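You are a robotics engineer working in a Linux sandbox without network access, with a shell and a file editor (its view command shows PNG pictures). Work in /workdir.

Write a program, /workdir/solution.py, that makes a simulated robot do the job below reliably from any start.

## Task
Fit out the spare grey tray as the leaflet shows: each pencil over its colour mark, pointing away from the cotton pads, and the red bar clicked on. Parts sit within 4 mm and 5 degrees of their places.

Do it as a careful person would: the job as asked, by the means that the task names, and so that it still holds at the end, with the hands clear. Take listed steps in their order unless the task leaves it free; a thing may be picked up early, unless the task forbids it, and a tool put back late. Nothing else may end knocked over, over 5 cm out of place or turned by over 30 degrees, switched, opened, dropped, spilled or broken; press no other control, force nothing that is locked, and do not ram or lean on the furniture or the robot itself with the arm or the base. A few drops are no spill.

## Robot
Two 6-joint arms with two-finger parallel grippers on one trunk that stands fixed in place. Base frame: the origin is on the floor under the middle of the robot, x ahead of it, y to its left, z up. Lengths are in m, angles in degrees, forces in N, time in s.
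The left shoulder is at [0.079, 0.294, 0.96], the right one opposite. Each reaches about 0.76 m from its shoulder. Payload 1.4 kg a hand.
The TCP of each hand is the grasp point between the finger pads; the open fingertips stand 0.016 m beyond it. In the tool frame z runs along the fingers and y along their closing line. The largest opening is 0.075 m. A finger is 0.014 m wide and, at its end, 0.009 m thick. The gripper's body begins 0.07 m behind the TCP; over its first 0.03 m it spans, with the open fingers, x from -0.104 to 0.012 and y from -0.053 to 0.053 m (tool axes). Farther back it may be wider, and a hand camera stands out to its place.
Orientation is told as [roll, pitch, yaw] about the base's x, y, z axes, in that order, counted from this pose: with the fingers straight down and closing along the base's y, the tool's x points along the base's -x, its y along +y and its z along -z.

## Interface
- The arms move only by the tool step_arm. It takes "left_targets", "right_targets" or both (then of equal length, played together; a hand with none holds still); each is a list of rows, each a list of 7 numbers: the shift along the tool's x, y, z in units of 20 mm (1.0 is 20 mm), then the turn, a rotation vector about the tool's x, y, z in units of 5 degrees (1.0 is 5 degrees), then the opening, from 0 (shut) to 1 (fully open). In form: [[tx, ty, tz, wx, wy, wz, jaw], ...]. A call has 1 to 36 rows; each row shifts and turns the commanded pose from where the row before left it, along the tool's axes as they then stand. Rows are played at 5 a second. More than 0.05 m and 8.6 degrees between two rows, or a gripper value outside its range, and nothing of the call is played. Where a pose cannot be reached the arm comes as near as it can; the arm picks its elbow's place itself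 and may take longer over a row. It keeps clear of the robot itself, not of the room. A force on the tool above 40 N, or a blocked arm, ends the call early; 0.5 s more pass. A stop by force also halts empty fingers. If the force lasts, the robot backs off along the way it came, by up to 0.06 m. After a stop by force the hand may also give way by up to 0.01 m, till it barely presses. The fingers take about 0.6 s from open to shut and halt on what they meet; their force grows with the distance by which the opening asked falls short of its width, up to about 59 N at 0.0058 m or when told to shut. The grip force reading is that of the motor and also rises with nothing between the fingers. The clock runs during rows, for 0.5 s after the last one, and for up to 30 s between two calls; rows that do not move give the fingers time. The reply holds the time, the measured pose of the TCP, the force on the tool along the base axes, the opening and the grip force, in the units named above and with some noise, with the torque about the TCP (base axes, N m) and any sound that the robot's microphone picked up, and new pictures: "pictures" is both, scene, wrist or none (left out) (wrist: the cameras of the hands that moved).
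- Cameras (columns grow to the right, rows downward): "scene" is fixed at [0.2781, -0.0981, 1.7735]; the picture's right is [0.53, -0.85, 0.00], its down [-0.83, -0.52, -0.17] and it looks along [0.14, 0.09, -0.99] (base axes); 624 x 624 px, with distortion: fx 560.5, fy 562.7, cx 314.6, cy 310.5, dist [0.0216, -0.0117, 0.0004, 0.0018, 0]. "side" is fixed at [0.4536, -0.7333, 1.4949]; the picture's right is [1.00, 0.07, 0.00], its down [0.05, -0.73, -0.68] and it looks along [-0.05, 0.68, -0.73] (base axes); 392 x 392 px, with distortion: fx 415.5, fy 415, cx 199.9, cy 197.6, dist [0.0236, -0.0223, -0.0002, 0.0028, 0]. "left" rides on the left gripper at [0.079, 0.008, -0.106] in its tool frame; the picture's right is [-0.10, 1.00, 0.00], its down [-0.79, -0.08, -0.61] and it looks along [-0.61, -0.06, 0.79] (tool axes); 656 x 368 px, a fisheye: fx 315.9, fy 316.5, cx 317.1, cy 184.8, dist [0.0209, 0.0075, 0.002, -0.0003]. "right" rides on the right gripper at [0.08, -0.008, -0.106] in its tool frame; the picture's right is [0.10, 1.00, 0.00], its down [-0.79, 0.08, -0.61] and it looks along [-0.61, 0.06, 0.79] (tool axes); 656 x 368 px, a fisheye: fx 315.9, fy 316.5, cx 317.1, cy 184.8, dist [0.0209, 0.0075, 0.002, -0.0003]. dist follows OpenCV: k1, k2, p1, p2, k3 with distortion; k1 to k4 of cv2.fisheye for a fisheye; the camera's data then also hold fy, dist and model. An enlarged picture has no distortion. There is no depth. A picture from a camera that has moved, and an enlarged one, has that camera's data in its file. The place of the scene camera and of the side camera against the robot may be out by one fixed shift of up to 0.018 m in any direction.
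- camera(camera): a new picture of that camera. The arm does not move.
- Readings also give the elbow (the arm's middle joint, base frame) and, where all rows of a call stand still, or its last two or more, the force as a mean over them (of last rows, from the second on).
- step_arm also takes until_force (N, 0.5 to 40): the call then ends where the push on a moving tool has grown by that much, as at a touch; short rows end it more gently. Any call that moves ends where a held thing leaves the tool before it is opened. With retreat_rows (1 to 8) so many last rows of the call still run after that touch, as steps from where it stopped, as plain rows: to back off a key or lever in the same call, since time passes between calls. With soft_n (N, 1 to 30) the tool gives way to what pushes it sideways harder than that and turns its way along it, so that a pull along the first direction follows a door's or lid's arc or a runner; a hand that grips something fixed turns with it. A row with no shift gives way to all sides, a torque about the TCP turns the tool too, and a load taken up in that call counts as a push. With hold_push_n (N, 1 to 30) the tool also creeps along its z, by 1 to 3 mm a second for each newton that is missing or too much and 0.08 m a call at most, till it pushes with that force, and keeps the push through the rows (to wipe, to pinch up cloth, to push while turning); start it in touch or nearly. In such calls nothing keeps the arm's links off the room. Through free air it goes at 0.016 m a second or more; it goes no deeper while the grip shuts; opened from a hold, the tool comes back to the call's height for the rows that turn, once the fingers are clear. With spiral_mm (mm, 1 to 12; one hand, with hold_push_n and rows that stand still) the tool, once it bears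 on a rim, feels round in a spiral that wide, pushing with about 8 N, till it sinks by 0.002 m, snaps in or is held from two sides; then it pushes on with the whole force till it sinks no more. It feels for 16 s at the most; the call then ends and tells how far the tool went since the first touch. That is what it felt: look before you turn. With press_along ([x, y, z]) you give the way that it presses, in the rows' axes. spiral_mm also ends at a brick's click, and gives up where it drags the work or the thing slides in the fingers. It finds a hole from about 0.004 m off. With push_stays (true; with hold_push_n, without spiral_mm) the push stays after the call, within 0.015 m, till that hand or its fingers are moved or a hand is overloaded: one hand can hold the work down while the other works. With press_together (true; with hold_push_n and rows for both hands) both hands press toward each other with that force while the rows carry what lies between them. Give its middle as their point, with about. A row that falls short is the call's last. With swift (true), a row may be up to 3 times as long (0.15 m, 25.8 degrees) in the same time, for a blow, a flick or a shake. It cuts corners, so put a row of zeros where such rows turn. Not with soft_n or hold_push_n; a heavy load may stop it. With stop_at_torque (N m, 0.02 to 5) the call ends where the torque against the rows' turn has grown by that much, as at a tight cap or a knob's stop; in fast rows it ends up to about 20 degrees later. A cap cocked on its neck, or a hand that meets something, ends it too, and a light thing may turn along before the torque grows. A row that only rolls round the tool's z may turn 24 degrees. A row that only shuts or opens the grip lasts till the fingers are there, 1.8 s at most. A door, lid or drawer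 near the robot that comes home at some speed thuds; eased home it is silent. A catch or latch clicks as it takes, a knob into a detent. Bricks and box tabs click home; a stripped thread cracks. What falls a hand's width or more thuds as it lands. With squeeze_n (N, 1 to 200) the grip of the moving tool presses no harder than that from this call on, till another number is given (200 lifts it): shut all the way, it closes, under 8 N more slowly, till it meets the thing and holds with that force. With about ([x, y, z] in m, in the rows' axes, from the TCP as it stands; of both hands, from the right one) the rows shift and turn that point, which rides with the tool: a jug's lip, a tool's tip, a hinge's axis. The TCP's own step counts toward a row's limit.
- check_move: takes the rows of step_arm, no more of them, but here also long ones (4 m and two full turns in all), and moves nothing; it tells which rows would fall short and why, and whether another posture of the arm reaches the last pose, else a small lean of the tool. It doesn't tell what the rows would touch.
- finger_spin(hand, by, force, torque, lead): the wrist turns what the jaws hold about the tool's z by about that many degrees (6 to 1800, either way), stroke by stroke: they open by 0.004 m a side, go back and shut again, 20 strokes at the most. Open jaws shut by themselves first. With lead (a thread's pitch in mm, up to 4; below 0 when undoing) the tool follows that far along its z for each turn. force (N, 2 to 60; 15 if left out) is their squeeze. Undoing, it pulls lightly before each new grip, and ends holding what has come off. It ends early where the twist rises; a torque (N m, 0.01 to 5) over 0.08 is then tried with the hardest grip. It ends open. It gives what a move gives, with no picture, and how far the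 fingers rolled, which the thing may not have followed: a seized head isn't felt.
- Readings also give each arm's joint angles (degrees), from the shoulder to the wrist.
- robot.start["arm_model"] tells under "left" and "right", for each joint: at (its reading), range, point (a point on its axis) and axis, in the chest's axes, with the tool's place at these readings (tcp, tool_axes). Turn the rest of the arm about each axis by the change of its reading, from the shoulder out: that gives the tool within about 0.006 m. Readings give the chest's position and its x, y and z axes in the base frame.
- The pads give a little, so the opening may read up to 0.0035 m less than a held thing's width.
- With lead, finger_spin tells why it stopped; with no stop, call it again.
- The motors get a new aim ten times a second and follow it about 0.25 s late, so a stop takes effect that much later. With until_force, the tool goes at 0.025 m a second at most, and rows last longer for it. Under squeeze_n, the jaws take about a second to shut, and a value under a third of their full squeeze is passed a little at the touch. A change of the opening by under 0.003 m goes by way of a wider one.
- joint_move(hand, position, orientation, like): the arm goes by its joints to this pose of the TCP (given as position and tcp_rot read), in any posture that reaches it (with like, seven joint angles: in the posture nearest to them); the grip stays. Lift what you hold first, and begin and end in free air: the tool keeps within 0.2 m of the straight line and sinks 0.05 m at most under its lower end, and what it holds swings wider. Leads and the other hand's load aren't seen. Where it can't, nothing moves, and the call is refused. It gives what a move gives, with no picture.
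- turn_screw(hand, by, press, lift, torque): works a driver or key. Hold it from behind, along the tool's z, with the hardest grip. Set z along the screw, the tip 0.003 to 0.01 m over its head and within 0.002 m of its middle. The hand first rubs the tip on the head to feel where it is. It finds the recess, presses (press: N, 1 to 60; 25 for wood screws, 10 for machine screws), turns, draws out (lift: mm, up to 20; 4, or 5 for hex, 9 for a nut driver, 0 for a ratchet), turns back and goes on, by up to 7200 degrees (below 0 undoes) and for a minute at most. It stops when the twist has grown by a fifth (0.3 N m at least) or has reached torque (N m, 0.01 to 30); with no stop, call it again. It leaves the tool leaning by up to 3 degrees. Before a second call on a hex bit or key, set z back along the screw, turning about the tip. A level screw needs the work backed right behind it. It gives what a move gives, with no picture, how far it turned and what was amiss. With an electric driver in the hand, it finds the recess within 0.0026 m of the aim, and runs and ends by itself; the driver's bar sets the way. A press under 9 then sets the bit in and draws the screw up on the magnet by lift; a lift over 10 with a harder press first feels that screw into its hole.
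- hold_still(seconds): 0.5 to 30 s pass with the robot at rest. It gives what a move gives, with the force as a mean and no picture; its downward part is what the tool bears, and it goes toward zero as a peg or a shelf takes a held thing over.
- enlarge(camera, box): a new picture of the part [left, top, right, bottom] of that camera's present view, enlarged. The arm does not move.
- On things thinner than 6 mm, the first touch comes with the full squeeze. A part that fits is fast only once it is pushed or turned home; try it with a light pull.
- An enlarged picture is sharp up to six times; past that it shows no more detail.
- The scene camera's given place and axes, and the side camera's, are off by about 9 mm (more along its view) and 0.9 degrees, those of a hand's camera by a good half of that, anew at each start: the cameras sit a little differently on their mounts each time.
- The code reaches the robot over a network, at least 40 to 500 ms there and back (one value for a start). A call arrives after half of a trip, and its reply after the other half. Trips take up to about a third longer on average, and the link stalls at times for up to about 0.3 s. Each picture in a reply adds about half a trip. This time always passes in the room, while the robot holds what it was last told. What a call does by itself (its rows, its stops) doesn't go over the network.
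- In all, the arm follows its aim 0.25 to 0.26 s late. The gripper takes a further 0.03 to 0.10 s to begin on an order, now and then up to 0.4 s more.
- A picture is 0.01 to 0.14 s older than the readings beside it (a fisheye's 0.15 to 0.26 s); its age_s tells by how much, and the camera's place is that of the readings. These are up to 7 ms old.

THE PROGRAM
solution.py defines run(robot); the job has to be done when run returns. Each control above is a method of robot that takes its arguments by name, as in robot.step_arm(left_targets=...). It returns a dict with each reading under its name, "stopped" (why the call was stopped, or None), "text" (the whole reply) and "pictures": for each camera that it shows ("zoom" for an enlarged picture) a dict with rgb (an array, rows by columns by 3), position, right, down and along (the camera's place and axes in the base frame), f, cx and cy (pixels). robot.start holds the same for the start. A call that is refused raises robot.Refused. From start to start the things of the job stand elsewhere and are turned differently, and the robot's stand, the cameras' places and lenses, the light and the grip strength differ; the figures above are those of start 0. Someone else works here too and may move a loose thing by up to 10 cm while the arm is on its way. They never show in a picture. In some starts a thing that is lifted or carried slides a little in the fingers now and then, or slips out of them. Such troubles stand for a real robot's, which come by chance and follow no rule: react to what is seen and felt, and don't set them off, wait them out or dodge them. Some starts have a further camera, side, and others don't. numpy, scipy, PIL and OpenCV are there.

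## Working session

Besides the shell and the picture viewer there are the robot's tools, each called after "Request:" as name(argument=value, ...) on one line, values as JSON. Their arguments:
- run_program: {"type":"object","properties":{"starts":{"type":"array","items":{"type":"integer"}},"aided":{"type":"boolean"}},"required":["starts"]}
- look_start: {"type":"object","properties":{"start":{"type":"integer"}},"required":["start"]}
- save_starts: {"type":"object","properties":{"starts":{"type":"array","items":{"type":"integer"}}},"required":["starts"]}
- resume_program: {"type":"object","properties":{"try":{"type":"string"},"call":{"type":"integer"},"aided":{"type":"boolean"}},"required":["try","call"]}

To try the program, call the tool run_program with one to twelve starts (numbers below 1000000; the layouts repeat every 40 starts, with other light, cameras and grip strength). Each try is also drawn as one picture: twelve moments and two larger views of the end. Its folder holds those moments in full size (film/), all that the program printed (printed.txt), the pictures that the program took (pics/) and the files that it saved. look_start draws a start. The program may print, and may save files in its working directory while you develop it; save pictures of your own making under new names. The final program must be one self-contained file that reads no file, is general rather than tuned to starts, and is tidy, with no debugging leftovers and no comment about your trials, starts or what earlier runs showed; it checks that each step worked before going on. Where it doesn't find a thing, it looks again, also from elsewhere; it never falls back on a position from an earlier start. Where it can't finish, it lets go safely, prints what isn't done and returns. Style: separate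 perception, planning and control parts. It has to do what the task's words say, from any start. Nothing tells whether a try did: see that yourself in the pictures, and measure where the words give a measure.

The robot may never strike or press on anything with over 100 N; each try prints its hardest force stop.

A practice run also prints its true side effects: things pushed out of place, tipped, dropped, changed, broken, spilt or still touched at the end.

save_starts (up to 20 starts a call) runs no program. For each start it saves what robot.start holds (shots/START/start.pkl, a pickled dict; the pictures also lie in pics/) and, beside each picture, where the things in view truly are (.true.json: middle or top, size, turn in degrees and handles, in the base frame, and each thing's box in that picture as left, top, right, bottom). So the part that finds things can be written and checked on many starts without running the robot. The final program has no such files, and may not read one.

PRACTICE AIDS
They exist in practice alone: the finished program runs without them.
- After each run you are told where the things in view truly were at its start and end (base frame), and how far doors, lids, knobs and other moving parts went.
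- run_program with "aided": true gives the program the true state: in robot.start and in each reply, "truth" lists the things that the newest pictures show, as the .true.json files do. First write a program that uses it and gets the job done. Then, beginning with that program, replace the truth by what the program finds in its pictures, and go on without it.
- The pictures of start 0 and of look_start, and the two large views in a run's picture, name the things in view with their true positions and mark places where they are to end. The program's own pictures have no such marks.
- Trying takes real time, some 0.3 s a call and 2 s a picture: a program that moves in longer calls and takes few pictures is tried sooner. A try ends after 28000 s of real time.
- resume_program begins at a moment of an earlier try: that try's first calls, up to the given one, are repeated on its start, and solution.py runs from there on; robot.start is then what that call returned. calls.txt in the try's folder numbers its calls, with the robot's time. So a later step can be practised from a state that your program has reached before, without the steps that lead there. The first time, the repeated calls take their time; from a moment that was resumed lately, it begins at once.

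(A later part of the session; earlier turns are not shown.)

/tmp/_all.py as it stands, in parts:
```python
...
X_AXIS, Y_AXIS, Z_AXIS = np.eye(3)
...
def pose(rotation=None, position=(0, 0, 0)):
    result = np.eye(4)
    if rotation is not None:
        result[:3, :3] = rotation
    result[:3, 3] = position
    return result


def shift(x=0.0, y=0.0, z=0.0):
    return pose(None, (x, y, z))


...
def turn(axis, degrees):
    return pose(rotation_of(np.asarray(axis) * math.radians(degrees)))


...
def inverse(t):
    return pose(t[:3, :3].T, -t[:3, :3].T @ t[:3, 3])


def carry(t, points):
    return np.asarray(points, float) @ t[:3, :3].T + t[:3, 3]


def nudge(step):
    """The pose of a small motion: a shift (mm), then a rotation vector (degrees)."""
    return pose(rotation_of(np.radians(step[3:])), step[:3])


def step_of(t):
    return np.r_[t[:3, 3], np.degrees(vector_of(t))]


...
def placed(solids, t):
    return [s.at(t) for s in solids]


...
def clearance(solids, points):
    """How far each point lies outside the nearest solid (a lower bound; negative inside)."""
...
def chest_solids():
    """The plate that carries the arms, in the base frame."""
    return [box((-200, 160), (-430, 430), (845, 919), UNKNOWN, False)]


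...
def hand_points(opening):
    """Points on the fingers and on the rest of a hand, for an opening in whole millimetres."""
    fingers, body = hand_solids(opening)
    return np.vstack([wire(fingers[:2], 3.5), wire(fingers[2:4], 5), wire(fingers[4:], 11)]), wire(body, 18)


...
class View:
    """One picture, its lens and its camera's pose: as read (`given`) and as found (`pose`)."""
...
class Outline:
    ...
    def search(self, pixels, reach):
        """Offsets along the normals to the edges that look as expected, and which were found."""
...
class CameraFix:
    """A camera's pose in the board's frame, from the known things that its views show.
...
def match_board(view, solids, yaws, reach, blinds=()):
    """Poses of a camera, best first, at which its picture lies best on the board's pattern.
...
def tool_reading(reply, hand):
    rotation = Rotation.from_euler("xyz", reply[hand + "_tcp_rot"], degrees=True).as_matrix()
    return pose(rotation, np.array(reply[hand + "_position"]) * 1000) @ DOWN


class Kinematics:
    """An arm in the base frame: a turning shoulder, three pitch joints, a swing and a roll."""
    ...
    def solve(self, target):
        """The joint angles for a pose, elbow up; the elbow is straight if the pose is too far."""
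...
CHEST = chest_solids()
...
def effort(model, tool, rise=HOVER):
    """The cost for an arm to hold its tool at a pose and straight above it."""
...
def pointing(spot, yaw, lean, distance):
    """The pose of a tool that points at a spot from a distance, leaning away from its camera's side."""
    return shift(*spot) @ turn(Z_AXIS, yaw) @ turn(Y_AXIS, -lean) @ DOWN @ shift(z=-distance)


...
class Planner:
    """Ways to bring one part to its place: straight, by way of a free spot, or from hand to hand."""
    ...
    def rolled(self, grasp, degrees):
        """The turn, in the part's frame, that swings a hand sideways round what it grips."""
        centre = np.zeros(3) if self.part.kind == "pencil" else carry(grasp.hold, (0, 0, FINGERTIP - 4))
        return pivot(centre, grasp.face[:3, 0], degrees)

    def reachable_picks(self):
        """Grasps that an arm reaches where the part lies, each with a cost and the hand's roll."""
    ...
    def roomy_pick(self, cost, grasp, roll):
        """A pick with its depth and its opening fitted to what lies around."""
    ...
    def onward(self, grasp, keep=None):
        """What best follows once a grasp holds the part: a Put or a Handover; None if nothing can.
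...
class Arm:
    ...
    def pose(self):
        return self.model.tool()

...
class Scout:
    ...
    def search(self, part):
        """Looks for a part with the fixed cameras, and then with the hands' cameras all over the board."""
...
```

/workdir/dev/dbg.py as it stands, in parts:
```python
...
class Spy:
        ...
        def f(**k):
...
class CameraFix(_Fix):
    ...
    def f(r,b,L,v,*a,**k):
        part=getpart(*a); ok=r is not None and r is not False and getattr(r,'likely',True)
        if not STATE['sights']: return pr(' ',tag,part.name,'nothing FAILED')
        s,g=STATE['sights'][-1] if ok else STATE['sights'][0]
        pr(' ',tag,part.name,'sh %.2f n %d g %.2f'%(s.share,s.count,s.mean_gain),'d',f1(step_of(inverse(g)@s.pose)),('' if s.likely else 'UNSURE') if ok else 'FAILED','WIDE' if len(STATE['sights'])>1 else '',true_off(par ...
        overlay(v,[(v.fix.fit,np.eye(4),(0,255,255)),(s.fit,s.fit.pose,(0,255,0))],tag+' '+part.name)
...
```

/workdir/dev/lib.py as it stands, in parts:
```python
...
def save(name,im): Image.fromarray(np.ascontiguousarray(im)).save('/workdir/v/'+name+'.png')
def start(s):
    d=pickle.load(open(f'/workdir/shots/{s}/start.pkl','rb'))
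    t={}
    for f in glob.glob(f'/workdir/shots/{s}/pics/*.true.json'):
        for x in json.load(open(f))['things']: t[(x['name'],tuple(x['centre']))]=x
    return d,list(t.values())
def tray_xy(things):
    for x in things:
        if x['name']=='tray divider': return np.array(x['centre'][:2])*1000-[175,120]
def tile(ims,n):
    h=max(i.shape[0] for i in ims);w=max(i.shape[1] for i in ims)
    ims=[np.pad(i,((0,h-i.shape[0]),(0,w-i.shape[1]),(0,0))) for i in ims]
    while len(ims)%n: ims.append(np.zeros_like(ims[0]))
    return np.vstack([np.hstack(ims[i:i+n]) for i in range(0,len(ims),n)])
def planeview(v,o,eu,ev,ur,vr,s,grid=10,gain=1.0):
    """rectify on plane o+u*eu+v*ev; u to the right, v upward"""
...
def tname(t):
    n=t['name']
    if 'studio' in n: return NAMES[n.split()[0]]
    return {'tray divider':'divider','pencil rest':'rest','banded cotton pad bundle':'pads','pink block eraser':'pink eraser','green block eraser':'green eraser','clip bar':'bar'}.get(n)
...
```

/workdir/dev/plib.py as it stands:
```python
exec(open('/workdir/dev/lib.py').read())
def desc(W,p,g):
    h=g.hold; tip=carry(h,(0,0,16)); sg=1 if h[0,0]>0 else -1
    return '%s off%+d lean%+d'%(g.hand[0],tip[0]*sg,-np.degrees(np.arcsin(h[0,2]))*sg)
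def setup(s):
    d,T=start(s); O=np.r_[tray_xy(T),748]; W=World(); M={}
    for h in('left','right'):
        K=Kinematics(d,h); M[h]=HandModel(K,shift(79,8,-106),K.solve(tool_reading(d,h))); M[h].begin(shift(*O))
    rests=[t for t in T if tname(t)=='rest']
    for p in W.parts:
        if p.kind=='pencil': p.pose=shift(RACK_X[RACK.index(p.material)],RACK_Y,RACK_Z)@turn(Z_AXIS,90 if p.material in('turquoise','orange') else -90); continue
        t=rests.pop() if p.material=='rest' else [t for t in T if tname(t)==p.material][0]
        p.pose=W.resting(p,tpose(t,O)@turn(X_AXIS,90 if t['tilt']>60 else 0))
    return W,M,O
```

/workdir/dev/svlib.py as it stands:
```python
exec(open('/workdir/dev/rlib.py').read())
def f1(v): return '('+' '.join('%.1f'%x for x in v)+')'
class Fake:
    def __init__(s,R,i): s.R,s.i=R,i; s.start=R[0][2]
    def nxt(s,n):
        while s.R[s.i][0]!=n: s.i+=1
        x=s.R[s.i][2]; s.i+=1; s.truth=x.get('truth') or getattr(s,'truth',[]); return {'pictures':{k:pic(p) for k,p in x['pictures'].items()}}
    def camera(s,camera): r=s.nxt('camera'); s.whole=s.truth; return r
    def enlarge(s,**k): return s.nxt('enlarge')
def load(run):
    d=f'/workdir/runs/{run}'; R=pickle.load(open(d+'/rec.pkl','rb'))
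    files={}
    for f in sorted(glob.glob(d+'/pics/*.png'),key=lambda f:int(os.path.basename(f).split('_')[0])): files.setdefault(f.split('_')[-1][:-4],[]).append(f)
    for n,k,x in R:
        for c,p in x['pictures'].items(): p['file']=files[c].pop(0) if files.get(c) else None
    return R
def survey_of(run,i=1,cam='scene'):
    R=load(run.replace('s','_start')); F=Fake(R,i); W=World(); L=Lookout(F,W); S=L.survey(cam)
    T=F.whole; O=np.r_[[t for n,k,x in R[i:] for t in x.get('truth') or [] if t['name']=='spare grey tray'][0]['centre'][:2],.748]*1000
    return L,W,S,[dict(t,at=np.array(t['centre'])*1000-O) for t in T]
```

View /workdir/v/a.png

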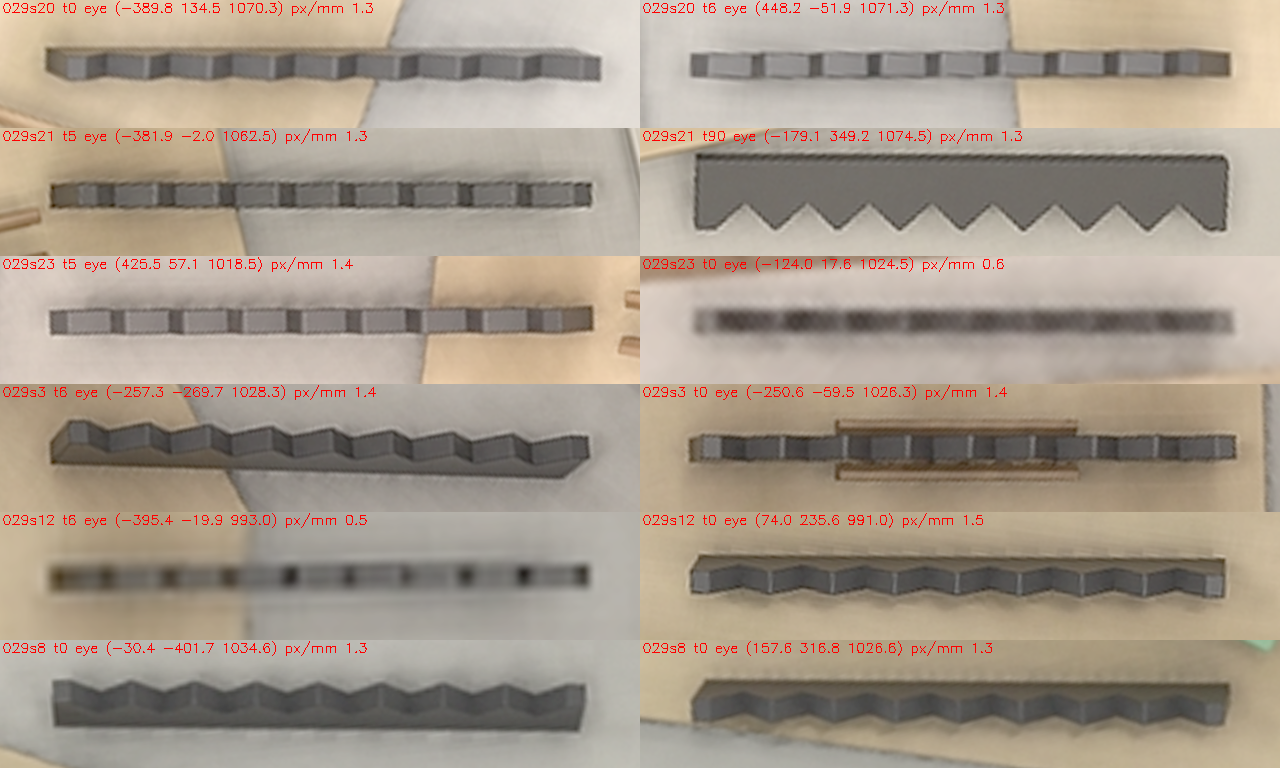

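```bash
cd /workdir; cat > dev/t40.py <<'E'
exec(open('/workdir/dev/plib.py').read())
def f1(v): return '('+' '.join('%.1f'%x for x in v)+')'
for s,i in ((21,1),(25,2),(26,1)):
    W,M,O=setup(s); p=W.parts[i]
    for q in W.parts[:i]: q.pose=q.goal
    print(s,O,f1(step_of(p.pose)))
    P=Planner(W,M,p); R=sorted(P.reachable_picks(),key=lambda r:r[0]); print(len(R),'reachable')
    n=0
    for c,g,roll in R:
        k=P.roomy_pick(c,g,roll)
        if k and k.cost<np.inf:
            o=P.onward(k.grasp); print('  ',desc(W,p,g),roll,'%.1f %.1f'%(c,k.cost),o and '%.1f'%o.cost); n+=1
            if n>5: break
    for c,g,roll in R[:4]:
        tool=p.pose@P.rolled(g,roll)@g.hold; f,b=hand_points(20)
        print('  top',desc(W,p,g),roll,'%.1f'%c,[(o.material,f1(o.corners.mean(0)),round(clearance([o],carry(tool,np.vstack([f,b]))).min(),1)) for o in P.obstacles if clearance([o],carry(tool,np.vstack([f,b]))).min()<3])
E
python dev/t40.py; cat src/40_kinematics.py | sed -n 1,95p
```

```text
21 [306. -45. 748.] (282.0 230.0 -5.0 74.9 59.6 59.6)
171 reachable
  top l off+15 lean+0 -12 0.9 [('wood', '(85.0 35.0 -6.5)', np.float64(1.3)), ('table', '(120.0 100.0 -26.5)', np.float64(-7.9)), ('table', '(150.0 100.0 -36.5)', np.float64(-7.9))]
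  top l off+15 lean+0 -12 0.9 [('wood', '(85.0 35.0 -6.5)', np.float64(2.3)), ('table', '(120.0 100.0 -26.5)', np.float64(-7.9)), ('table', '(150.0 100.0 -36.5)', np.float64(-7.9))]
  top l off+13 lean+10 -12 1.1 [('wood', '(85.0 35.0 -6.5)', np.float64(0.7)), ('table', '(120.0 100.0 -26.5)', np.float64(-8.4)), ('table', '(150.0 100.0 -36.5)', np.float64(-8.4))]
  top l off+17 lean-10 -12 1.1 [('wood', '(85.0 35.0 -6.5)', np.float64(2.3)), ('table', '(120.0 100.0 -26.5)', np.float64(-8.4)), ('table', '(150.0 100.0 -36.5)', np.float64(-8.4))]
25 [406. -95. 748.] (276.0 252.0 -0.6 74.1 58.8 53.7)
185 reachable
  top l off+15 lean+0 -30 5.1 [('wood', '(85.0 35.0 -6.5)', np.float64(-3.9)), ('table', '(120.0 100.0 -26.5)', np.float64(-10.1)), ('rail', '(85.0 230.0 6.9)', np.float64(-3.2)), ('rail', '(199.0 230.0 17.3)', np.float64(0.6)), ('rail', '(228.2 230.0 17.3)', np.float64(-0.0)), ('blue', '(218.0 284.2 18.8)', np.float64(-2.3)), ('table', '(150.0 100.0 -36.5)', np.float64(-10.1))]
  top l off+13 lean+10 -30 5.3 [('wood', '(85.0 35.0 -6.5)', np.float64(-3.9)), ('table', '(120.0 100.0 -26.5)', np.float64(-7.6)), ('blue', '(218.0 284.2 18.8)', np.float64(-2.3)), ('table', '(150.0 100.0 -36.5)', np.float64(-7.6))]
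  top l off+13 lean+10 -30 5.4 [('wood', '(85.0 35.0 -6.5)', np.float64(-1.2)), ('table', '(120.0 100.0 -26.5)', np.float64(-10.3)), ('rail', '(85.0 230.0 6.9)', np.float64(0.8)), ('rail', '(228.2 230.0 17.3)', np.float64(-0.1)), ('blue', '(218.0 284.2 18.8)', np.float64(0.9)), ('table', '(150.0 100.0 -36.5)', np.float64(-10.3))]
  top l off+31 lean+0 -30 5.6 [('wood', '(85.0 35.0 -6.5)', np.float64(-1.6)), ('table', '(120.0 100.0 -26.5)', np.float64(-11.1)), ('rail', '(199.0 230.0 17.3)', np.float64(1.4)), ('blue', '(218.0 284.2 18.8)', np.float64(-3.0)), ('table', '(150.0 100.0 -36.5)', np.float64(-11.1))]
26 [406. -95. 748.] (263.0 139.0 0.8 -0.0 -0.0 -92.0)
160 reachable
  top l off+15 lean-20 30 6.8 [('wood', '(85.0 35.0 -6.5)', np.float64(-3.5)), ('table', '(120.0 100.0 -26.5)', np.float64(-2.1)), ('rail', '(85.0 230.0 6.9)', np.float64(-2.6)), ('rail', '(199.0 230.0 17.3)', np.float64(2.2)), ('rail', '(228.2 230.0 17.3)', np.float64(2.6)), ('blue', '(218.0 284.2 18.8)', np.float64(-2.0)), ('table', '(150.0 100.0 -36.5)', np.float64(-2.1))]
  top l off+31 lean+20 30 6.8 [('wood', '(85.0 35.0 -6.5)', np.float64(-3.5)), ('table', '(120.0 100.0 -26.5)', np.float64(-2.1)), ('cedar', '(218.0 200.0 18.8)', np.float64(2.9)), ('blue', '(218.0 190.8 18.8)', np.float64(2.9)), ('table', '(150.0 100.0 -36.5)', np.float64(-2.1))]
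  top l off+0 lean-10 30 6.9 [('wood', '(85.0 35.0 -6.5)', np.float64(-4.0)), ('table', '(120.0 100.0 -26.5)', np.float64(-1.7)), ('rail', '(85.0 230.0 6.9)', np.float64(0.3)), ('rail', '(199.0 230.0 17.3)', np.float64(1.1)), ('rail', '(228.2 230.0 17.3)', np.float64(1.1)), ('blue', '(218.0 284.2 18.8)', np.float64(-1.8)), ('cedar', '(218.0 200.0 18.8)', np.float64(0.1)), ('blue', '(218.0 190.8 18.8)', np.float64(1.3)), ('table', '(150.0 100.0 -36.5)', np.float64(-1.7))]
  top l off+15 lean-10 30 7.0 [('wood', '(85.0 35.0 -6.5)', np.float64(-4.0)), ('table', '(120.0 100.0 -26.5)', np.float64(-1.7)), ('blue', '(218.0 284.2 18.8)', np.float64(-1.2)), ('cedar', '(218.0 200.0 18.8)', np.float64(2.0)), ('blue', '(218.0 190.8 18.8)', np.float64(2.8)), ('table', '(150.0 100.0 -36.5)', np.float64(-1.7))]
# ======================================================================
# Planning: arm kinematics, and the error between readings and the true hand
# ======================================================================

JOINTS = [0, 1, 3, 4, 5, 6]
DOWN = pose(np.diag([-1.0, 1, -1]))


def tool_reading(reply, hand):
    rotation = Rotation.from_euler("xyz", reply[hand + "_tcp_rot"], degrees=True).as_matrix()
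    return pose(rotation, np.array(reply[hand + "_position"]) * 1000) @ DOWN


class Kinematics:
    """An arm in the base frame: a turning shoulder, three pitch joints, a swing and a roll."""

    ZERO = np.array([0.0, 0, 90, 0, 90, 0])

    def __init__(self, start, hand):
        model = start["arm_model"][hand]
        chest = shift(*np.array(start["chest position"]) * 1000)
        self.low, self.high = np.array(model["range"])[JOINTS].T
        self.points = carry(chest, np.array(model["point"])[JOINTS] * 1000)
        self.axes = unit(np.array(model["axis"])[JOINTS])
        self.tool = chest @ pose(np.array(model["tool_axes"]).T, np.array(model["tcp"]) * 1000)
        self.points, axes, tool = self.chain(2 * self.ZERO - np.array(model["at"])[JOINTS])
        self.points[:, 1] = self.points[0, 1]
        self.axes, self.tool = np.round(axes), pose(np.round(tool[:3, :3]), tool[:3, 3])
        self.tool[1, 3] = self.points[0, 1]
        self.wrist = np.array([self.points[4, 0], self.points[0, 1], self.points[5, 2]])
        self.points[3, 2] = self.wrist[2]

    def chain(self, joints):
        """The joints' points and axes and the tool's pose."""
        t, points, axes = np.eye(4), [], []
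        for point, axis, angle in zip(self.points, self.axes, np.radians(joints - self.ZERO)):
            points.append(carry(t, point))
            axes.append(t[:3, :3] @ axis)
            rotation = rotation_of(axis * angle)
            t = t @ pose(rotation, point - rotation @ point)
        return np.array(points), np.array(axes), t @ self.tool

    def forward(self, joints):
        return self.chain(joints)[2]

    def solve(self, target):
        """The joint angles for a pose, elbow up; the elbow is straight if the pose is too far."""
        wrist = carry(target @ inverse(self.tool), self.wrist) - self.points[0]
        azimuth = heading(wrist)
        rotation = turn(Z_AXIS, -azimuth)[:3, :3] @ target[:3, :3] @ self.tool[:3, :3].T
        swing = math.asin(np.clip(rotation[1, 0], -1, 1))
        pitch = math.atan2(-rotation[2, 0], rotation[0, 0])
        roll = math.atan2(-rotation[1, 2], rotation[1, 1])
        shoulder, upper, fore = np.diff(self.points[:4], axis=0)
        link = self.wrist[0] - self.points[3, 0]
        out = math.hypot(*wrist[:2]) - shoulder[0] - link * math.cos(pitch)
        up = wrist[2] - shoulder[2] + link * math.sin(pitch)
        a, b = np.linalg.norm(upper), np.linalg.norm(fore)
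        cosine = np.clip((out * out + up * up - a * a - b * b) / (2 * a * b), -1, 1)
        bend = math.acos(cosine)
        lean = math.atan2(out, up) - math.atan2(b * math.sin(bend), a + b * cosine)
        second = lean - math.atan2(upper[0], upper[2])
        third = lean + bend - math.atan2(fore[0], fore[2]) - second
        angles = np.degrees([0, second, third, pitch - second - third,
                             swing * self.axes[4, 2], roll * self.axes[5, 0]])
        angles[0] = azimuth * self.axes[0, 2]
        return self.ZERO + wrap(angles)

    def slack(self, joints):
        """Degrees to the nearest joint limit or to the stretched elbow; negative if beyond."""
        return min((joints - self.low).min(), (self.high - joints).min(), (joints[2] - 26) / 2)

    def within_limits(self, joints):
        return np.clip(joints, np.maximum(self.low + 0.5, [-180, -180, 24, -180, -180, -180]), self.high - 0.5)

    def jacobian(self, joints):
        """Small tool motions (tool frame) per degree of each joint."""
        points, axes, tool = self.chain(joints)
        return np.vstack([tool[:3, :3].T @ np.cross(axes, tool[:3, 3] - points).T * math.radians(1),
                          tool[:3, :3].T @ axes.T])

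    def loads(self, joints):
        """The torques (N m) of the arm's own weight on its joints."""
        points, axes, tool = self.chain(joints)
        centres = np.array([(points[1] + points[2]) / 2, (points[2] + points[3]) / 2, points[4],
                            carry(tool, (-40, 0, -110))])
        weights = 0.0098 * np.array([1.3, 1.0, 0.5, 0.9]) * (np.arange(6)[:, None] < [2, 3, 4, 6])
        levers = weights @ centres - weights.sum(1)[:, None] * points
        return levers[:, 0] * axes[:, 1] - levers[:, 1] * axes[:, 0]


class HandModel:
    """Where a hand truly is in the board's frame: a Kalman filter over the arm's errors.

    The rows of the state are the error of the arm's stand and of the camera's seat, and for each
```

```bash
cd /workdir; python - <<'E'
exec(open('dev/lib.py').read())
ims=[]
for s in (21,25,26):
    ims.append(np.array(Image.open(f'shots/{s}/pics/000_side.png').convert('RGB')))
    d,T=start(s); O=np.r_[tray_xy(T),748]
    print(s,[(t['name'],(np.array(t['centre'])*1000-O).round(),np.array(t['size'])*1000,t['yaw'],t['tilt']) for t in T if not tname(t) and 'centre' in t and 'tray' not in t['name']])
save('a',tile(ims,3))
E
```

```text
21 []
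25 []
26 []
```

View /workdir/v/a.png

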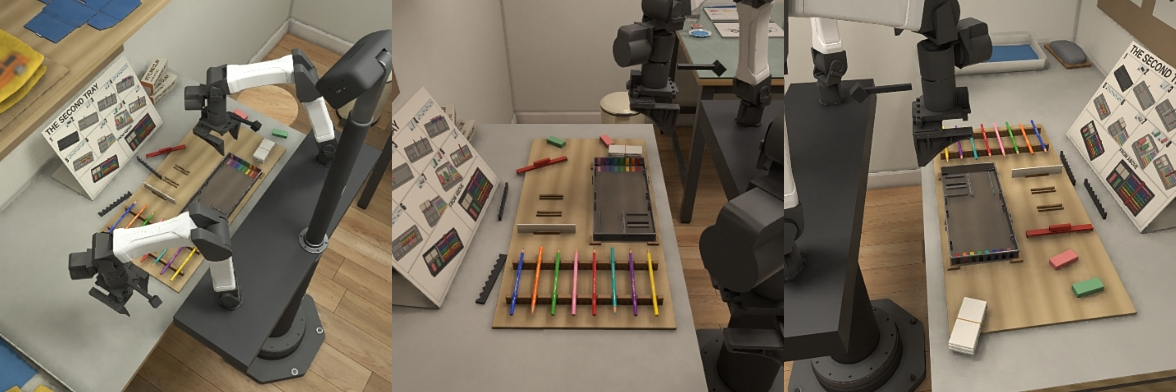

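```bash
cd /workdir; cat > dev/t41.py <<'E'
exec(open('/workdir/dev/plib.py').read())
W,M,O=setup(25); m=M['left']
for lean in (0,6,12,21,30,38,46):
    r=[x for x in range(450,800,4) if effort(m,pointing((79+x-O[0],294-O[1],-6),180,lean,16)@turn(Z_AXIS,90))<np.inf or effort(m,pointing((79+x-O[0],294-O[1],-6),0,lean,16))<np.inf]
    r2=[x for x in range(450,800,4) if effort(m,pointing((79+x-O[0],294-O[1],-6),0,lean,16))<20]
    print(lean,max(r,default=0),max(r2,default=0))
ims=[]
for s in (25,21,26,5,10,14):
    d,T=start(s); O=np.r_[tray_xy(T),748]; v=View(d['pictures']['scene']); v.pose=inverse(shift(*O))@v.given
    g=match_board(v,W.board+W.tray,range(-30,31,3),400,placed(chest_solids(),shift(*-O)))
    v.pose=max((CameraFix([v],W.board+W.tray,q,np.diag([20,20,20,1.2,1.2,1.2])**2,reach=10) for q in g),key=lambda f:f.count).pose
    ims.append(planeview(v,(0,0,-8),(0,-1,0),(1,0,0),(-450,400),(200,420),.75,50))
save('a',tile(ims,2))
E
python dev/t41.py
```

```text
0 506 458
6 490 486
12 514 514
21 558 554
30 598 594
38 630 630
46 666 662
```

View /workdir/v/a.png

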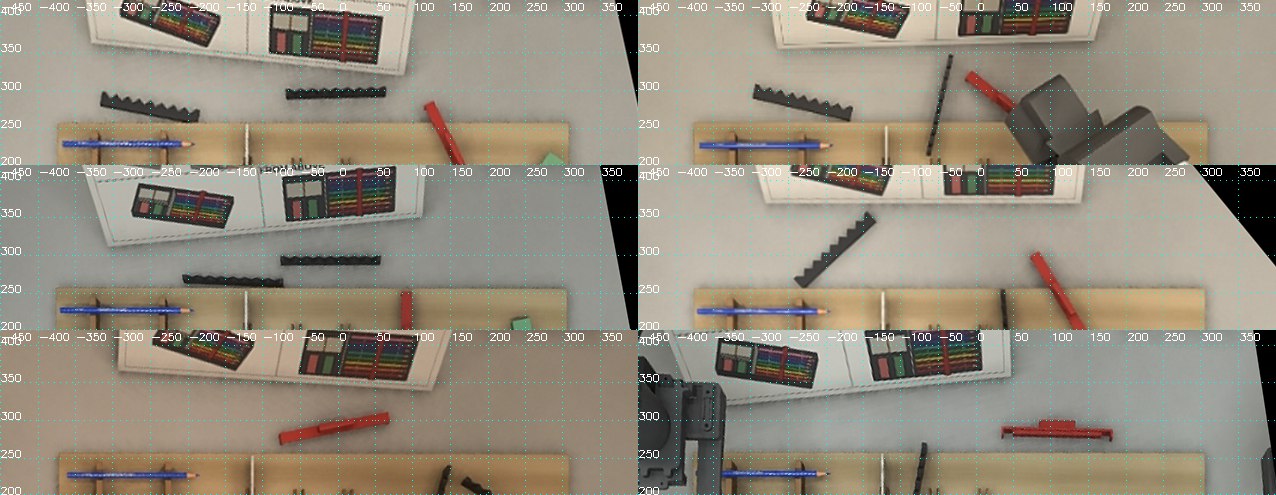

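```bash
cd /workdir; cat > dev/t42.py <<'E'
exec(open('/workdir/dev/svlib.py').read())
for run in sorted(glob.glob('runs/029_start*')):
    R=pickle.load(open(run+'/rec.pkl','rb')); st=R[0][2]; K={h:Kinematics(st,h) for h in('left','right')}; cmd={h:tool_reading(st,h) for h in K}; last=dict(cmd); lo=[]
    for i,(n,k,x) in enumerate(R[1:],1):
        if n=='joint_move': h=k['hand']; cmd[h]=last[h]
        if n=='step_arm':
            for h in K:
                for j,r in enumerate(k.get(h+'_targets',[])):
                    cmd[h]=cmd[h]@nudge(np.r_[np.array(r[:3])*20,np.array(r[3:6])*5])
                    if cmd[h][0,3]<380:
                        P=carry(cmd[h],np.vstack(hand_points(30))); c=clearance(CHEST,P); bad=[x[q] for q in x if 'out of reach' in q]
                        if bad and j<3: print(run[-7:],i,j,'%.1f'%c.min(),f1(P[c.argmin()]),f1(carry(inverse(cmd[h]),P[c.argmin()])),f1(K[h].solve(cmd[h])),f1(cmd[h][:3,3]),bad if j==0 else '')
                        elif not bad: lo.append((c.min(),i,f1(P[c.argmin()]),f1(carry(inverse(cmd[h]),P[c.argmin()]))))
        if 'left_position' in x: last={h:tool_reading(x,h) for h in K}
    print(run[-7:],'least ok %.1f'%min(lo)[0],min(lo)[1:])
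E
python dev/t42.py; grep -nE "=====|PRINT|SEEN|plan|located" runs/029_start14/out.txt | sed -n '/orange pencil r/,$p' | cut -c1-150 | head -30
```

```text
start12 least ok 18.3 (273, '(176.2 -45.0 937.3)', '(-85.0 40.0 -166.7)')
start14 least ok 22.7 (420, '(182.7 -89.9 834.3)', '(7.0 -24.0 16.0)')
_start2 least ok -5.6 (133, '(154.4 104.6 912.5)', '(-85.0 -40.0 -233.3)')
start20 least ok 32.3 (52, '(192.3 -89.9 894.4)', '(96.0 -24.0 -126.0)')
start21 least ok 23.8 (57, '(183.8 -38.3 907.7)', '(96.0 -24.0 -92.0)')
start22 least ok 17.2 (348, '(177.2 231.6 858.9)', '(-104.0 -53.0 -70.0)')
start23 least ok 79.7 (4, '(239.7 -497.5 987.0)', '(7.0 -33.0 -14.0)')
start24 least ok inf (2, '(103.2 562.6 1007.2)', '(-7.0 -24.0 2.5)')
_start3 least ok 20.4 (311, '(180.4 162.9 892.7)', '(96.0 24.0 -92.0)')
_start5 least ok 34.7 (54, '(194.7 -43.6 897.0)', '(96.0 24.0 -126.0)')
_start7 least ok 16.5 (356, '(176.5 -84.8 918.6)', '(96.0 -24.0 -92.0)')
_start8 291 0 inf (348.2 -304.9 998.1) (-7.0 -24.0 2.5) (3.1 11.7 86.9 81.1 89.6 3.5) (341.4 -280.9 1000.7) ["row 17 (row 17: the arm would meet the robot's body; short by 0.005 m and 2.0 degrees)"]
_start8 291 1 inf (344.3 -308.4 985.7) (-7.0 -24.0 2.5) (2.8 10.9 90.8 79.0 88.8 -3.1) (334.9 -285.4 988.8) 
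_start8 291 2 inf (341.0 -312.3 972.5) (-7.0 -24.0 2.5) (2.5 10.7 94.1 77.2 88.3 -9.2) (329.4 -290.3 976.0) 
_start8 293 0 29.0 (189.0 -333.5 840.4) (7.0 33.0 -14.0) (-0.9 9.2 138.7 53.5 82.3 -92.1) (214.9 -323.9 816.5) ["row 2 (row 2: the arm would meet the robot's body; short by 0.006 m and 2.0 degrees)"]
_start8 293 1 24.0 (184.0 -334.7 833.7) (7.0 33.0 -14.0) (-1.6 9.9 140.1 52.3 81.7 -94.8) (209.5 -323.7 809.9) 
_start8 293 2 24.0 (184.0 -334.7 833.7) (7.0 33.0 -14.0) (-1.6 9.9 140.1 52.3 81.7 -94.8) (209.5 -323.7 809.9) 
_start8 295 0 29.3 (189.3 -333.7 839.5) (7.0 33.0 -14.0) (-0.9 9.1 138.9 53.3 82.3 -92.8) (215.2 -323.7 815.8) ["row 2 (row 2: the arm would meet the robot's body; short by 0.005 m and 1.0 degrees)"]
_start8 295 1 24.0 (184.0 -334.7 833.7) (7.0 33.0 -14.0) (-1.6 9.9 140.1 52.3 81.7 -94.8) (209.5 -323.7 809.9) 
_start8 295 2 24.0 (184.0 -334.7 833.7) (7.0 33.0 -14.0) (-1.6 9.9 140.1 52.3 81.7 -94.8) (209.5 -323.7 809.9) 
_start8 297 0 29.7 (189.7 -334.6 838.5) (7.0 33.0 -14.0) (-1.2 9.4 138.9 53.1 82.3 -93.2) (215.6 -324.5 814.8) ["row 2 (row 2: the arm would meet the robot's body; short by 0.004 m and 1.0 degrees)"]
_start8 297 1 25.2 (185.2 -334.7 834.6) (7.0 33.0 -14.0) (-1.6 9.4 140.1 52.3 81.7 -94.8) (210.9 -323.8 811.1) 
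_start8 297 2 25.2 (185.2 -334.7 834.6) (7.0 33.0 -14.0) (-1.6 9.4 140.1 52.3 81.7 -94.8) (210.9 -323.8 811.1) 
_start8 299 0 29.0 (189.0 -335.4 838.0) (7.0 33.0 -14.0) (-1.6 9.3 139.1 53.0 82.2 -93.7) (214.9 -325.2 814.4) ["row 2 (row 2: the arm would meet the robot's body; short by 0.005 m and 1.0 degrees)"]
_start8 299 1 24.1 (184.1 -277.8 843.0) (-51.0 33.0 -14.0) (-1.3 9.9 140.1 52.3 82.2 -94.8) (209.7 -324.1 810.0) 
_start8 299 2 24.1 (184.1 -277.8 843.0) (-51.0 33.0 -14.0) (-1.3 9.9 140.1 52.3 82.2 -94.8) (209.7 -324.1 810.0) 
_start8 301 0 29.0 (189.0 -335.4 838.0) (7.0 33.0 -14.0) (-1.6 9.3 139.1 53.0 82.2 -93.7) (214.9 -325.2 814.4) ["row 2 (row 2: the arm would meet the robot's body; short by 0.005 m and 1.0 degrees)"]
_start8 301 1 24.1 (184.1 -277.8 843.0) (-51.0 33.0 -14.0) (-1.3 9.9 140.1 52.3 82.2 -94.8) (209.7 -324.1 810.0) 
_start8 301 2 24.1 (184.1 -277.8 843.0) (-51.0 33.0 -14.0) (-1.3 9.9 140.1 52.3 82.2 -94.8) (209.7 -324.1 810.0) 
_start8 least ok 14.1 (275, '(174.1 -22.7 835.6)', '(7.0 -24.0 16.0)')
384:[411 969] ===== orange pencil r2441
385:[411 969]   plan 7.5 l tip(-26.5 0.0 -3.8) z(0.0 0.0 -10.0) w7.1 open 23 roll 0
388:[413 980]   plan 7.5 l tip(-26.5 0.0 -3.8) z(0.0 0.0 -10.0) w7.1 open 23 roll 0
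408:[433 1024]   SEEN orange pencil False (4.3 -0.3 -0.0 0.0 -0.2 0.1) TRUE (-0.2 -4.0 0.3) tilt 33 h10
409:[433 1024] PRINT orange pencil: it does not sit in its place
411:[433 1024] ===== orange pencil r2509
414:[435 1027]   SEEN orange pencil False (4.9 -0.3 -0.0 0.0 -0.2 0.0) TRUE (-0.2 -4.0 0.3) tilt 33 h10
415:[435 1027]   plan None
416:[435 1027] ===== red pencil r2524
417:[435 1027]   plan None
418:[435 1027] PRINT red pencil: no hand can take it where it lies
420:[435 1027] ===== red pencil r2530
422:[443 1052]   located red pencil (66.6 274.6 17.1 0.3 0.3 -89.9) True
423:[443 1052]   plan None
424:[443 1052] PRINT red pencil: no hand can take it where it lies
426:[443 1052] ===== red pencil r2566
428:[449 1052]   located red pencil (66.6 274.6 17.1 0.3 0.3 -89.9) True
429:[449 1052]   plan None
430:[449 1052] PRINT red pencil: no hand can take it where it lies
432:[449 1052] ===== red pencil r2590
434:[455 1052]   located red pencil (66.6 274.6 17.1 0.3 0.3 -89.9) True
435:[455 1052]   plan None
436:[455 1052] PRINT red pencil: no hand can take it where it lies
438:[455 1052] ===== red pencil r2613
440:[461 1052]   located red pencil (66.6 274.6 17.1 0.3 0.3 -89.9) True
441:[461 1052]   plan None
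442:[461 1052] PRINT red pencil: no hand can take it where it lies
444:[461 1052] ===== red pencil r2638
446:[467 1052]   located red pencil (66.6 274.6 17.1 0.3 0.3 -89.9) True
447:[467 1052]   plan None
```

```bash
cd /workdir; sed -n 66,100p runs/029_start24/out.txt | cut -c1-170; cat dev/ov.py; ls runs/029_start24/o*.jpg | xargs -n1 basename | tr '\n' ' '
```

```text
[85 204]   track second pencil rest sh 0.72 n 31 g 0.07 d (0.1 0.0 -0.0 0.2 -0.1 0.0)   TRUE-est (1.0 0.9 0.3) tilt 0 h18
[85 204]   plan 5.0 r tip(31.0 0.0 1.8) z(-4.7 0.0 -8.8) w6.0 open 24 roll -12
[86 210]    jaw 23.7 -> 23.9 0.0 (-0.0 0.1 -0.3)
[88 213]    creep (0.3 -1.5 -0.9 -0.3 0.2 -0.2) F (0.6 0.0 0.3)
[89 214]    creep (-0.2 0.1 -1.1 0.2 0.3 0.1) F (1.4 1.0 0.1)
[90 216]    jaw 0.0 -> 5.3 25.3 (0.4 0.4 -0.2)
[91 217]    creep (-0.4 -0.2 -1.7 -0.1 0.3 -0.0) F (-0.4 -0.6 -1.3)
[94 224]  look r 0.83 730  (0.3 0.1 0.4) open 4.9
[94 224]   in_hand second pencil rest sh 0.92 n 24 g 0.03 d (1.5 -0.1 -1.3 -0.1 0.5 0.1)   TRUE-est (1.0 0.9 -11.4) tilt 10 h41
[96 227]  look r 0.76 652  (-0.0 0.4 0.8) open 4.9
[96 227]   in_hand second pencil rest sh 0.96 n 22 g 0.11 d (-0.4 -0.2 0.3 -0.4 -0.1 0.9)   TRUE-est (0.4 1.8 -13.6) tilt 7 h34
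[97 229]    creep (-3.1 0.5 -1.2 0.1 0.6 0.2) F (-2.0 -1.1 -0.1)
[98 229]    creep (-3.5 -0.1 -1.2 -0.2 0.8 0.3) F (-2.6 -0.7 -0.8)
[99 231] STOPPED stopped in row 2 (right hand): the held thing left the tool; the commanded pose is now the measured one
[99 231] EXTRA [('stopped in row 2 (right hand)', 'the held thing left the tool; the commanded pose is now the measured one')]
[100 232] PRINT second pencil rest: stopped in row 2 (right hand): the held thing left the tool; the commanded pose is now the measured one
[100 232]   free_hands
[101 233]    jaw 5.1 -> 5.9 0.0 (0.0 -0.0 -0.0)
[102 235]    creep (1.5 -0.1 1.5 0.1 -0.2 -0.1) F (-0.7 0.1 -1.4)
[103 236] ===== second pencil rest r426
[111 244] survey scene (408.3 -37.0 750.8 -0.3 -0.1 0.9)
[111 244]   located second pencil rest (-2.2 -109.2 28.6 90.0 2.6 -2.3) False
[111 244]   plan 12.9 r tip(-29.0 -8.8 0.0) z(1.7 -9.8 0.0) w17.6 open 34 roll 0
[114 269]  look r 0.80 816  (-0.5 -0.1 -0.1) open 75.2
[114 269]   track second pencil rest sh 0.75 n 42 g 0.54 d (6.2 -7.2 0.1 0.0 -0.7 10.1)   TRUE-est (-3.6 0.3 1.8) tilt 58 h15
[114 269]   plan 13.1 r tip(-29.0 -8.8 0.0) z(1.7 -9.8 0.0) w17.6 open 34 roll 0
[115 284]    jaw 33.6 -> 35.0 0.1 (0.4 0.2 -0.5)
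[117 287]    creep (-0.3 1.2 1.7 -0.0 0.0 0.2) F (0.3 -0.1 1.5)
[118 288]    creep (-0.4 0.7 0.9 -0.0 -0.1 0.2) F (-0.4 0.8 0.2)
[119 291]    jaw 0.0 -> 5.3 28.0 (0.3 0.6 -0.3)
[119 291] PRINT second pencil rest: the fingers have not shut on it
[119 291]   free_hands
[120 293]    jaw 10.3 -> 10.3 0.0 (-0.3 -0.1 -0.0)
[121 294]    creep (1.0 0.5 1.4 -0.0 0.0 -0.0) F (-1.7 -0.1 -0.9)
[123 297] ===== second pencil rest r615
import sys,cv2,numpy as np
# ov.py cols scale run:n[:x0,y0,x1,y1] ...
n=int(sys.argv[1]); sc=float(sys.argv[2]); ims=[]
for a in sys.argv[3:]:
    p=a.split(':'); im=cv2.imread('/workdir/runs/%s/o%03d.jpg'%(p[0].replace('s','_start'),int(p[1])))
    if len(p)>2: x0,y0,x1,y1=map(int,p[2].split(',')); im=im[y0:y1,x0:x1]
    im=cv2.resize(im,None,fx=sc,fy=sc,interpolation=cv2.INTER_AREA if sc<1 else cv2.INTER_CUBIC); cv2.putText(im,':'.join(p[:2]),(3,im.shape[0]-5),0,.5,(0,255,255),1); ims.append(im)
h=max(i.shape[0] for i in ims);w=max(i.shape[1] for i in ims)
ims=[np.pad(i,((0,h-i.shape[0]),(0,w-i.shape[1]),(0,0))) for i in ims]
while len(ims)%n: ims.append(np.zeros_like(ims[0]))
cv2.imwrite('/workdir/v/a.png',np.vstack([np.hstack(ims[i:i+n]) for i in range(0,len(ims),n)]))
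o013.jpg o015.jpg o017.jpg o019.jpg o021.jpg o026.jpg o028.jpg o030.jpg o032.jpg o034.jpg o039.jpg o048.jpg o050.jpg o059.jpg o064.jpg o072.jpg o074.jpg o083.jpg o085.jpg o094.jpg o096.jpg o114.jpg o125.jpg o135.jpg o137.jpg o147.jpg o157.jpg 
```

```bash
cd /workdir; python dev/ov.py 2 .62 029s24:85 029s24:94 029s24:96 029s24:114 029s24:125 029s24:137
```

```text
(no output)
```

View /workdir/v/a.png

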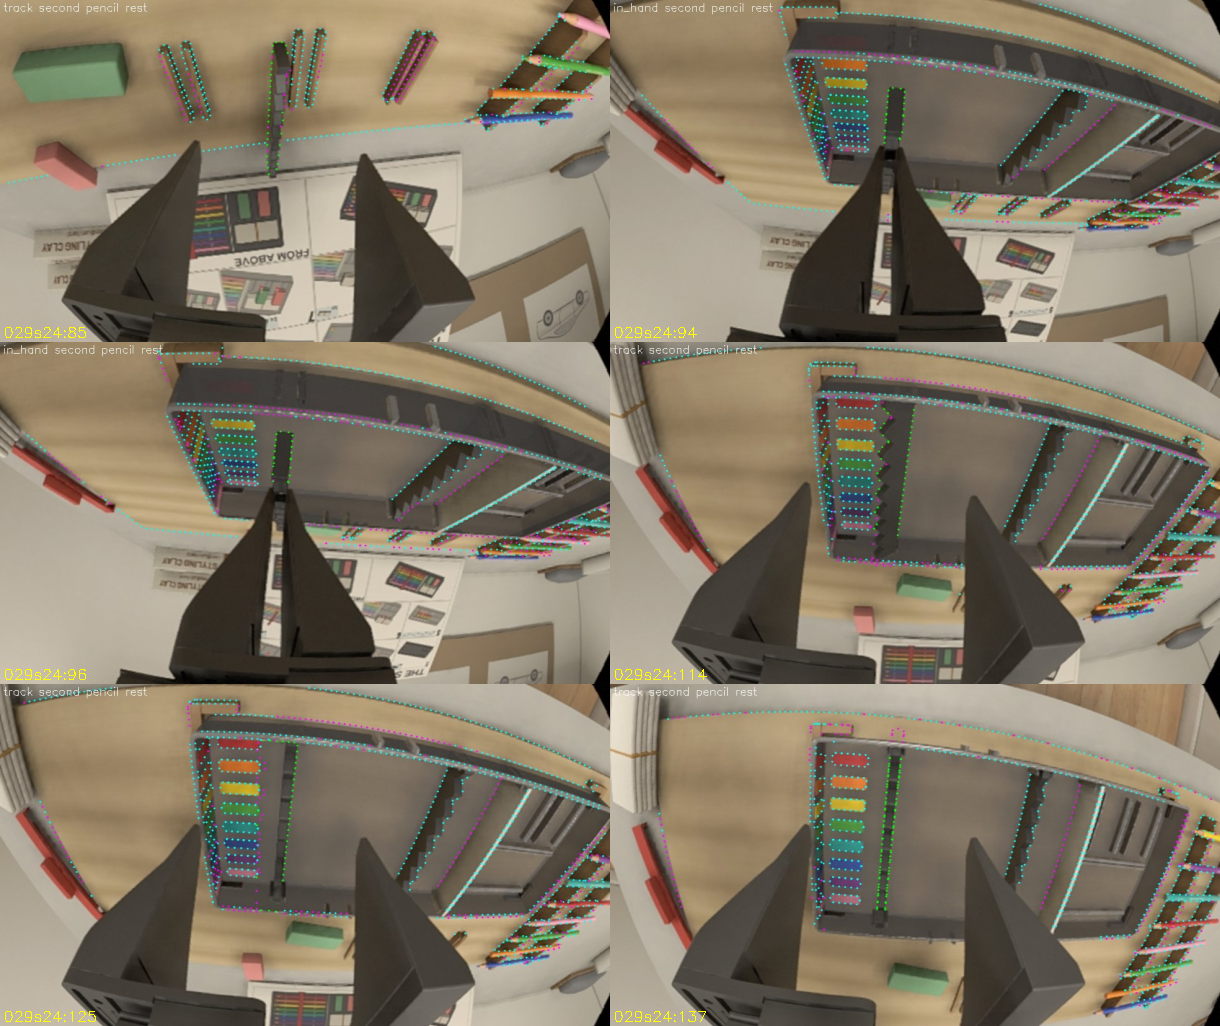

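```bash
cd /workdir; for d in runs/0[12]*_start*; do [ -f $d/out.txt ] || continue; n=$(grep -c "=====" $d/out.txt); a=$(grep -E "PRINT" $d/out.txt | grep -cE "left the tool|does not show in the hand"); b=$(grep -cE "thud" $d/out.txt); c=$(grep -E "track" $d/out.txt | grep -cE "WIDE|FAILED"); e=$(grep in_hand $d/out.txt | python -c "
import sys,re
n=0
for l in sys.stdin:
    m=re.search(r'TRUE-est \((\S+) (\S+) (\S+)\)',l)
    if m and max(abs(float(x)) for x in m.groups())>4.5: n+=1
print(n)"); echo -n "${d#runs/}:$n,$a,$b,$c,$e  "; done | sed 's/_start/s/g' | fold -w 200
```

```text
010s0:0,0,0,0,0  012s0:0,0,0,0,0  012s3:0,0,0,0,0  013s0:1,0,0,2,0  014s0:2,0,0,2,0  015s0:1,0,0,0,0  016s0:0,0,0,0,0  016s3:0,0,0,0,0  017s0:0,0,0,0,0  018s0:1,0,0,0,0  018s1:1,0,0,0,0  018s3:3,0,0,3
,0  018s4:15,0,0,0,0  019s0:18,1,0,0,1  019s1:6,2,0,0,24  019s2:11,1,0,0,2  019s3:5,1,0,0,12  019s5:9,2,0,0,3  019s6:21,0,0,0,1  020s1:19,0,0,0,3  020s10:7,6,0,0,0  020s2:8,3,0,0,0  020s3:19,0,0,0,0  
020s5:21,1,0,0,3  020s7:20,3,0,9,4  020s8:16,1,0,0,0  020s9:21,0,0,0,2  022s1:19,0,0,0,0  022s10:20,0,0,0,0  022s12:30,1,0,0,0  022s14:18,1,0,0,5  022s2:18,1,0,0,1  022s3:19,0,0,0,0  022s5:17,0,0,0,0 
 022s7:20,0,0,0,0  022s8:16,0,0,0,0  022s9:19,0,0,0,0  029s12:25,0,0,0,4  029s14:23,0,0,0,0  029s2:19,0,0,0,0  029s20:7,0,0,0,0  029s21:7,0,0,0,0  029s22:19,0,0,0,0  029s23:7,0,0,0,0  029s24:8,1,0,1,2
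  029s3:18,0,0,0,0  029s5:18,0,0,0,0  029s7:19,0,0,0,0  029s8:18,0,0,0,0  
```

```bash
cd /workdir; for d in 022_start12 022_start14 022_start2 029_start12 020_start5 020_start8; do echo "## $d"; grep -E "=====|in_hand|left the tool|does not show in" runs/$d/out.txt | python -c "
import sys,re
L=sys.stdin.read().splitlines()
for i,l in enumerate(L):
    m=re.search(r'TRUE-est \((\S+) (\S+) (\S+)\)',l)
    if (m and max(abs(float(x)) for x in m.groups())>4.5) or 'PRINT' in l or 'FAILED' in l: print(l[:160])
" | head -7; done; grep -E "=====|PRINT|SEEN" runs/029_start12/out.txt | cut -c1-130 | grep -B1 -A3 PRINT | head -40
```

```text
## 022_start12
[966 2028] PRINT red pencil: stopped in row 3 (right hand): the held thing left the tool; the commanded pose is now the measured one
## 022_start14
[99 273]   in_hand first pencil rest sh 1.00 n 94 g 0.34 d (0.6 -0.3 -0.3 0.1 -0.3 0.4)   TRUE-est (-0.7 -0.2 -5.5) tilt 5 h29
[107 286]   in_hand first pencil rest sh 1.00 n 101 g 0.36 d (0.6 0.0 -0.2 0.1 -0.3 0.0)   TRUE-est (-0.7 -0.6 -5.6) tilt 5 h30
[132 337]   in_hand first pencil rest sh 1.00 n 92 g 0.30 d (0.1 -0.2 -0.4 0.8 -0.2 0.1)   TRUE-est (0.1 -1.6 -5.7) tilt 0 h19
[134 340]   in_hand first pencil rest sh 0.99 n 85 g 0.41 d (0.1 -0.0 -0.3 0.6 -0.1 -0.1)   TRUE-est (-0.6 -1.2 -6.2) tilt 7 h34
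[140 351]   in_hand first pencil rest sh 0.99 n 89 g 0.40 d (0.2 -0.0 -0.2 0.1 -0.0 0.1)   TRUE-est (-0.2 -1.8 -6.3) tilt 7 h33
[257 618] PRINT purple pencil: stopped in row 3 (right hand): the held thing left the tool; the commanded pose is now the measured one
## 022_start2
[77 186]   in_hand first pencil rest sh 1.00 n 51 g 0.38 d (0.3 -0.2 0.0 -0.6 0.1 0.1)   TRUE-est (0.1 0.4 5.1) tilt 1 h18
[389 919] PRINT yellow pencil: stopped in row 3 (right hand): the held thing left the tool; the commanded pose is now the measured one
## 029_start12
[306 747]   in_hand orange pencil sh 0.63 n 26 g 0.43 d (0.5 0.1 -0.1 0.0 0.1 -0.1)   TRUE-est (0.3 19.2 1.1) tilt 48 h11
[309 752]   in_hand orange pencil sh 0.70 n 31 g 0.31 d (17.9 0.2 -0.3 0.0 0.0 -0.4)   TRUE-est (0.4 36.8 2.4) tilt 46 h15
[330 853]   in_hand orange pencil sh 0.97 n 30 g 0.57 d (-1.2 0.3 0.1 -0.0 -0.1 0.4)   TRUE-est (2.0 0.6 7.0) tilt 32 h25
[333 857]   in_hand orange pencil sh 1.00 n 32 g 0.60 d (0.0 0.2 0.1 0.0 -0.2 0.1)   TRUE-est (1.5 0.4 6.2) tilt 32 h26
## 020_start5
[93 264]   in_hand second pencil rest sh 1.00 n 7 g 0.12 d (1.4 -1.7 -0.1 0.0 -0.3 -0.9) FAILED  TRUE-est (-3.7 -7.0 -0.9) tilt 40 h21
[93 264] PRINT second pencil rest: it does not show in the hand
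[161 473]   in_hand second pencil rest sh 0.60 n 15 g 0.20 d (0.3 0.3 0.5 -0.3 0.3 -0.4)   TRUE-est (-2.6 -2.5 5.4) tilt 1 h20
[163 476]   in_hand second pencil rest sh 0.67 n 16 g 0.17 d (-0.1 0.1 0.1 -0.1 0.1 -0.1)   TRUE-est (-2.7 -2.6 4.9) tilt 7 h34
## 020_start8
[255 621]   in_hand red pencil sh 1.00 n 3 g 0.51 d (-0.8 -0.0 0.4 -0.0 0.5 -0.0) FAILED  TRUE-est (-1.4 0.5 1.2) tilt 21 h11
[255 621] PRINT red pencil: it does not show in the hand
[264 564]   SEEN orange pencil False (-4.8 -0.1 -0.0 0.0 -0.2 0.1) TRUE (0.8 6.0 0.3) tilt 14 h8
[264 564] PRINT orange pencil: it does not sit in its place
[264 564] ===== orange pencil r1051
[266 566]   SEEN orange pencil False (-4.6 -0.0 -0.0 0.0 -0.1 0.1) TRUE (0.8 6.0 0.3) tilt 14 h8
[287 694] PRINT orange pencil: it does not keep still in the hand
[295 708] ===== orange pencil r1709
[317 767]   SEEN orange pencil False (-46.6 3.8 0.3 0.6 -0.0 178.0) TRUE (0.8 37.0 8.3) tilt 48 h26
[317 767] PRINT orange pencil: it does not sit in its place
[317 767] ===== orange pencil r1823
[338 864]   SEEN orange pencil True (0.7 -0.2 -0.1 0.0 -0.1 0.1) TRUE (-0.2 0.0 0.3) tilt 31 h10
[338 864] ===== red pencil r2079
--
[407 1027]   SEEN green eraser False (-1.1 -0.1 1.9 10.5 -0.1 0.5) TRUE (-1.0 0.5 2.7) tilt 15 h21
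[407 1027] PRINT green eraser: it does not sit in its place
[407 1027] ===== green eraser r2305
[411 1038]   SEEN green eraser False (-1.3 -0.1 1.7 12.2 -0.4 -0.1) TRUE (-1.0 0.5 2.7) tilt 15 h21
[437 1099]   SEEN green eraser True (-1.5 -1.1 -0.8 0.4 0.3 0.2) TRUE (-1.0 -0.5 -0.3) tilt 0 h15
[437 1099] ===== pink eraser r2394
[450 1137] PRINT pink eraser: the fingers have not shut on it
[454 1143] ===== pink eraser r2439
[462 1157] PRINT pink eraser: the fingers have met something
[466 1163] ===== pink eraser r2463
[476 1188] PRINT pink eraser: the fingers have not shut on it
[480 1194] ===== pink eraser r2497
[510 1246] PRINT pink eraser: it does not go down into its pocket
[521 1263] ===== pink eraser r2594
[542 1309]   SEEN pink eraser True (-0.5 0.1 -0.9 0.4 -0.3 -0.5) TRUE (0.0 0.5 -0.3) tilt 0 h15
[542 1309] ===== review
--
[564 1359] ===== review
[570 1379] PRINT The tray is fitted out.
```

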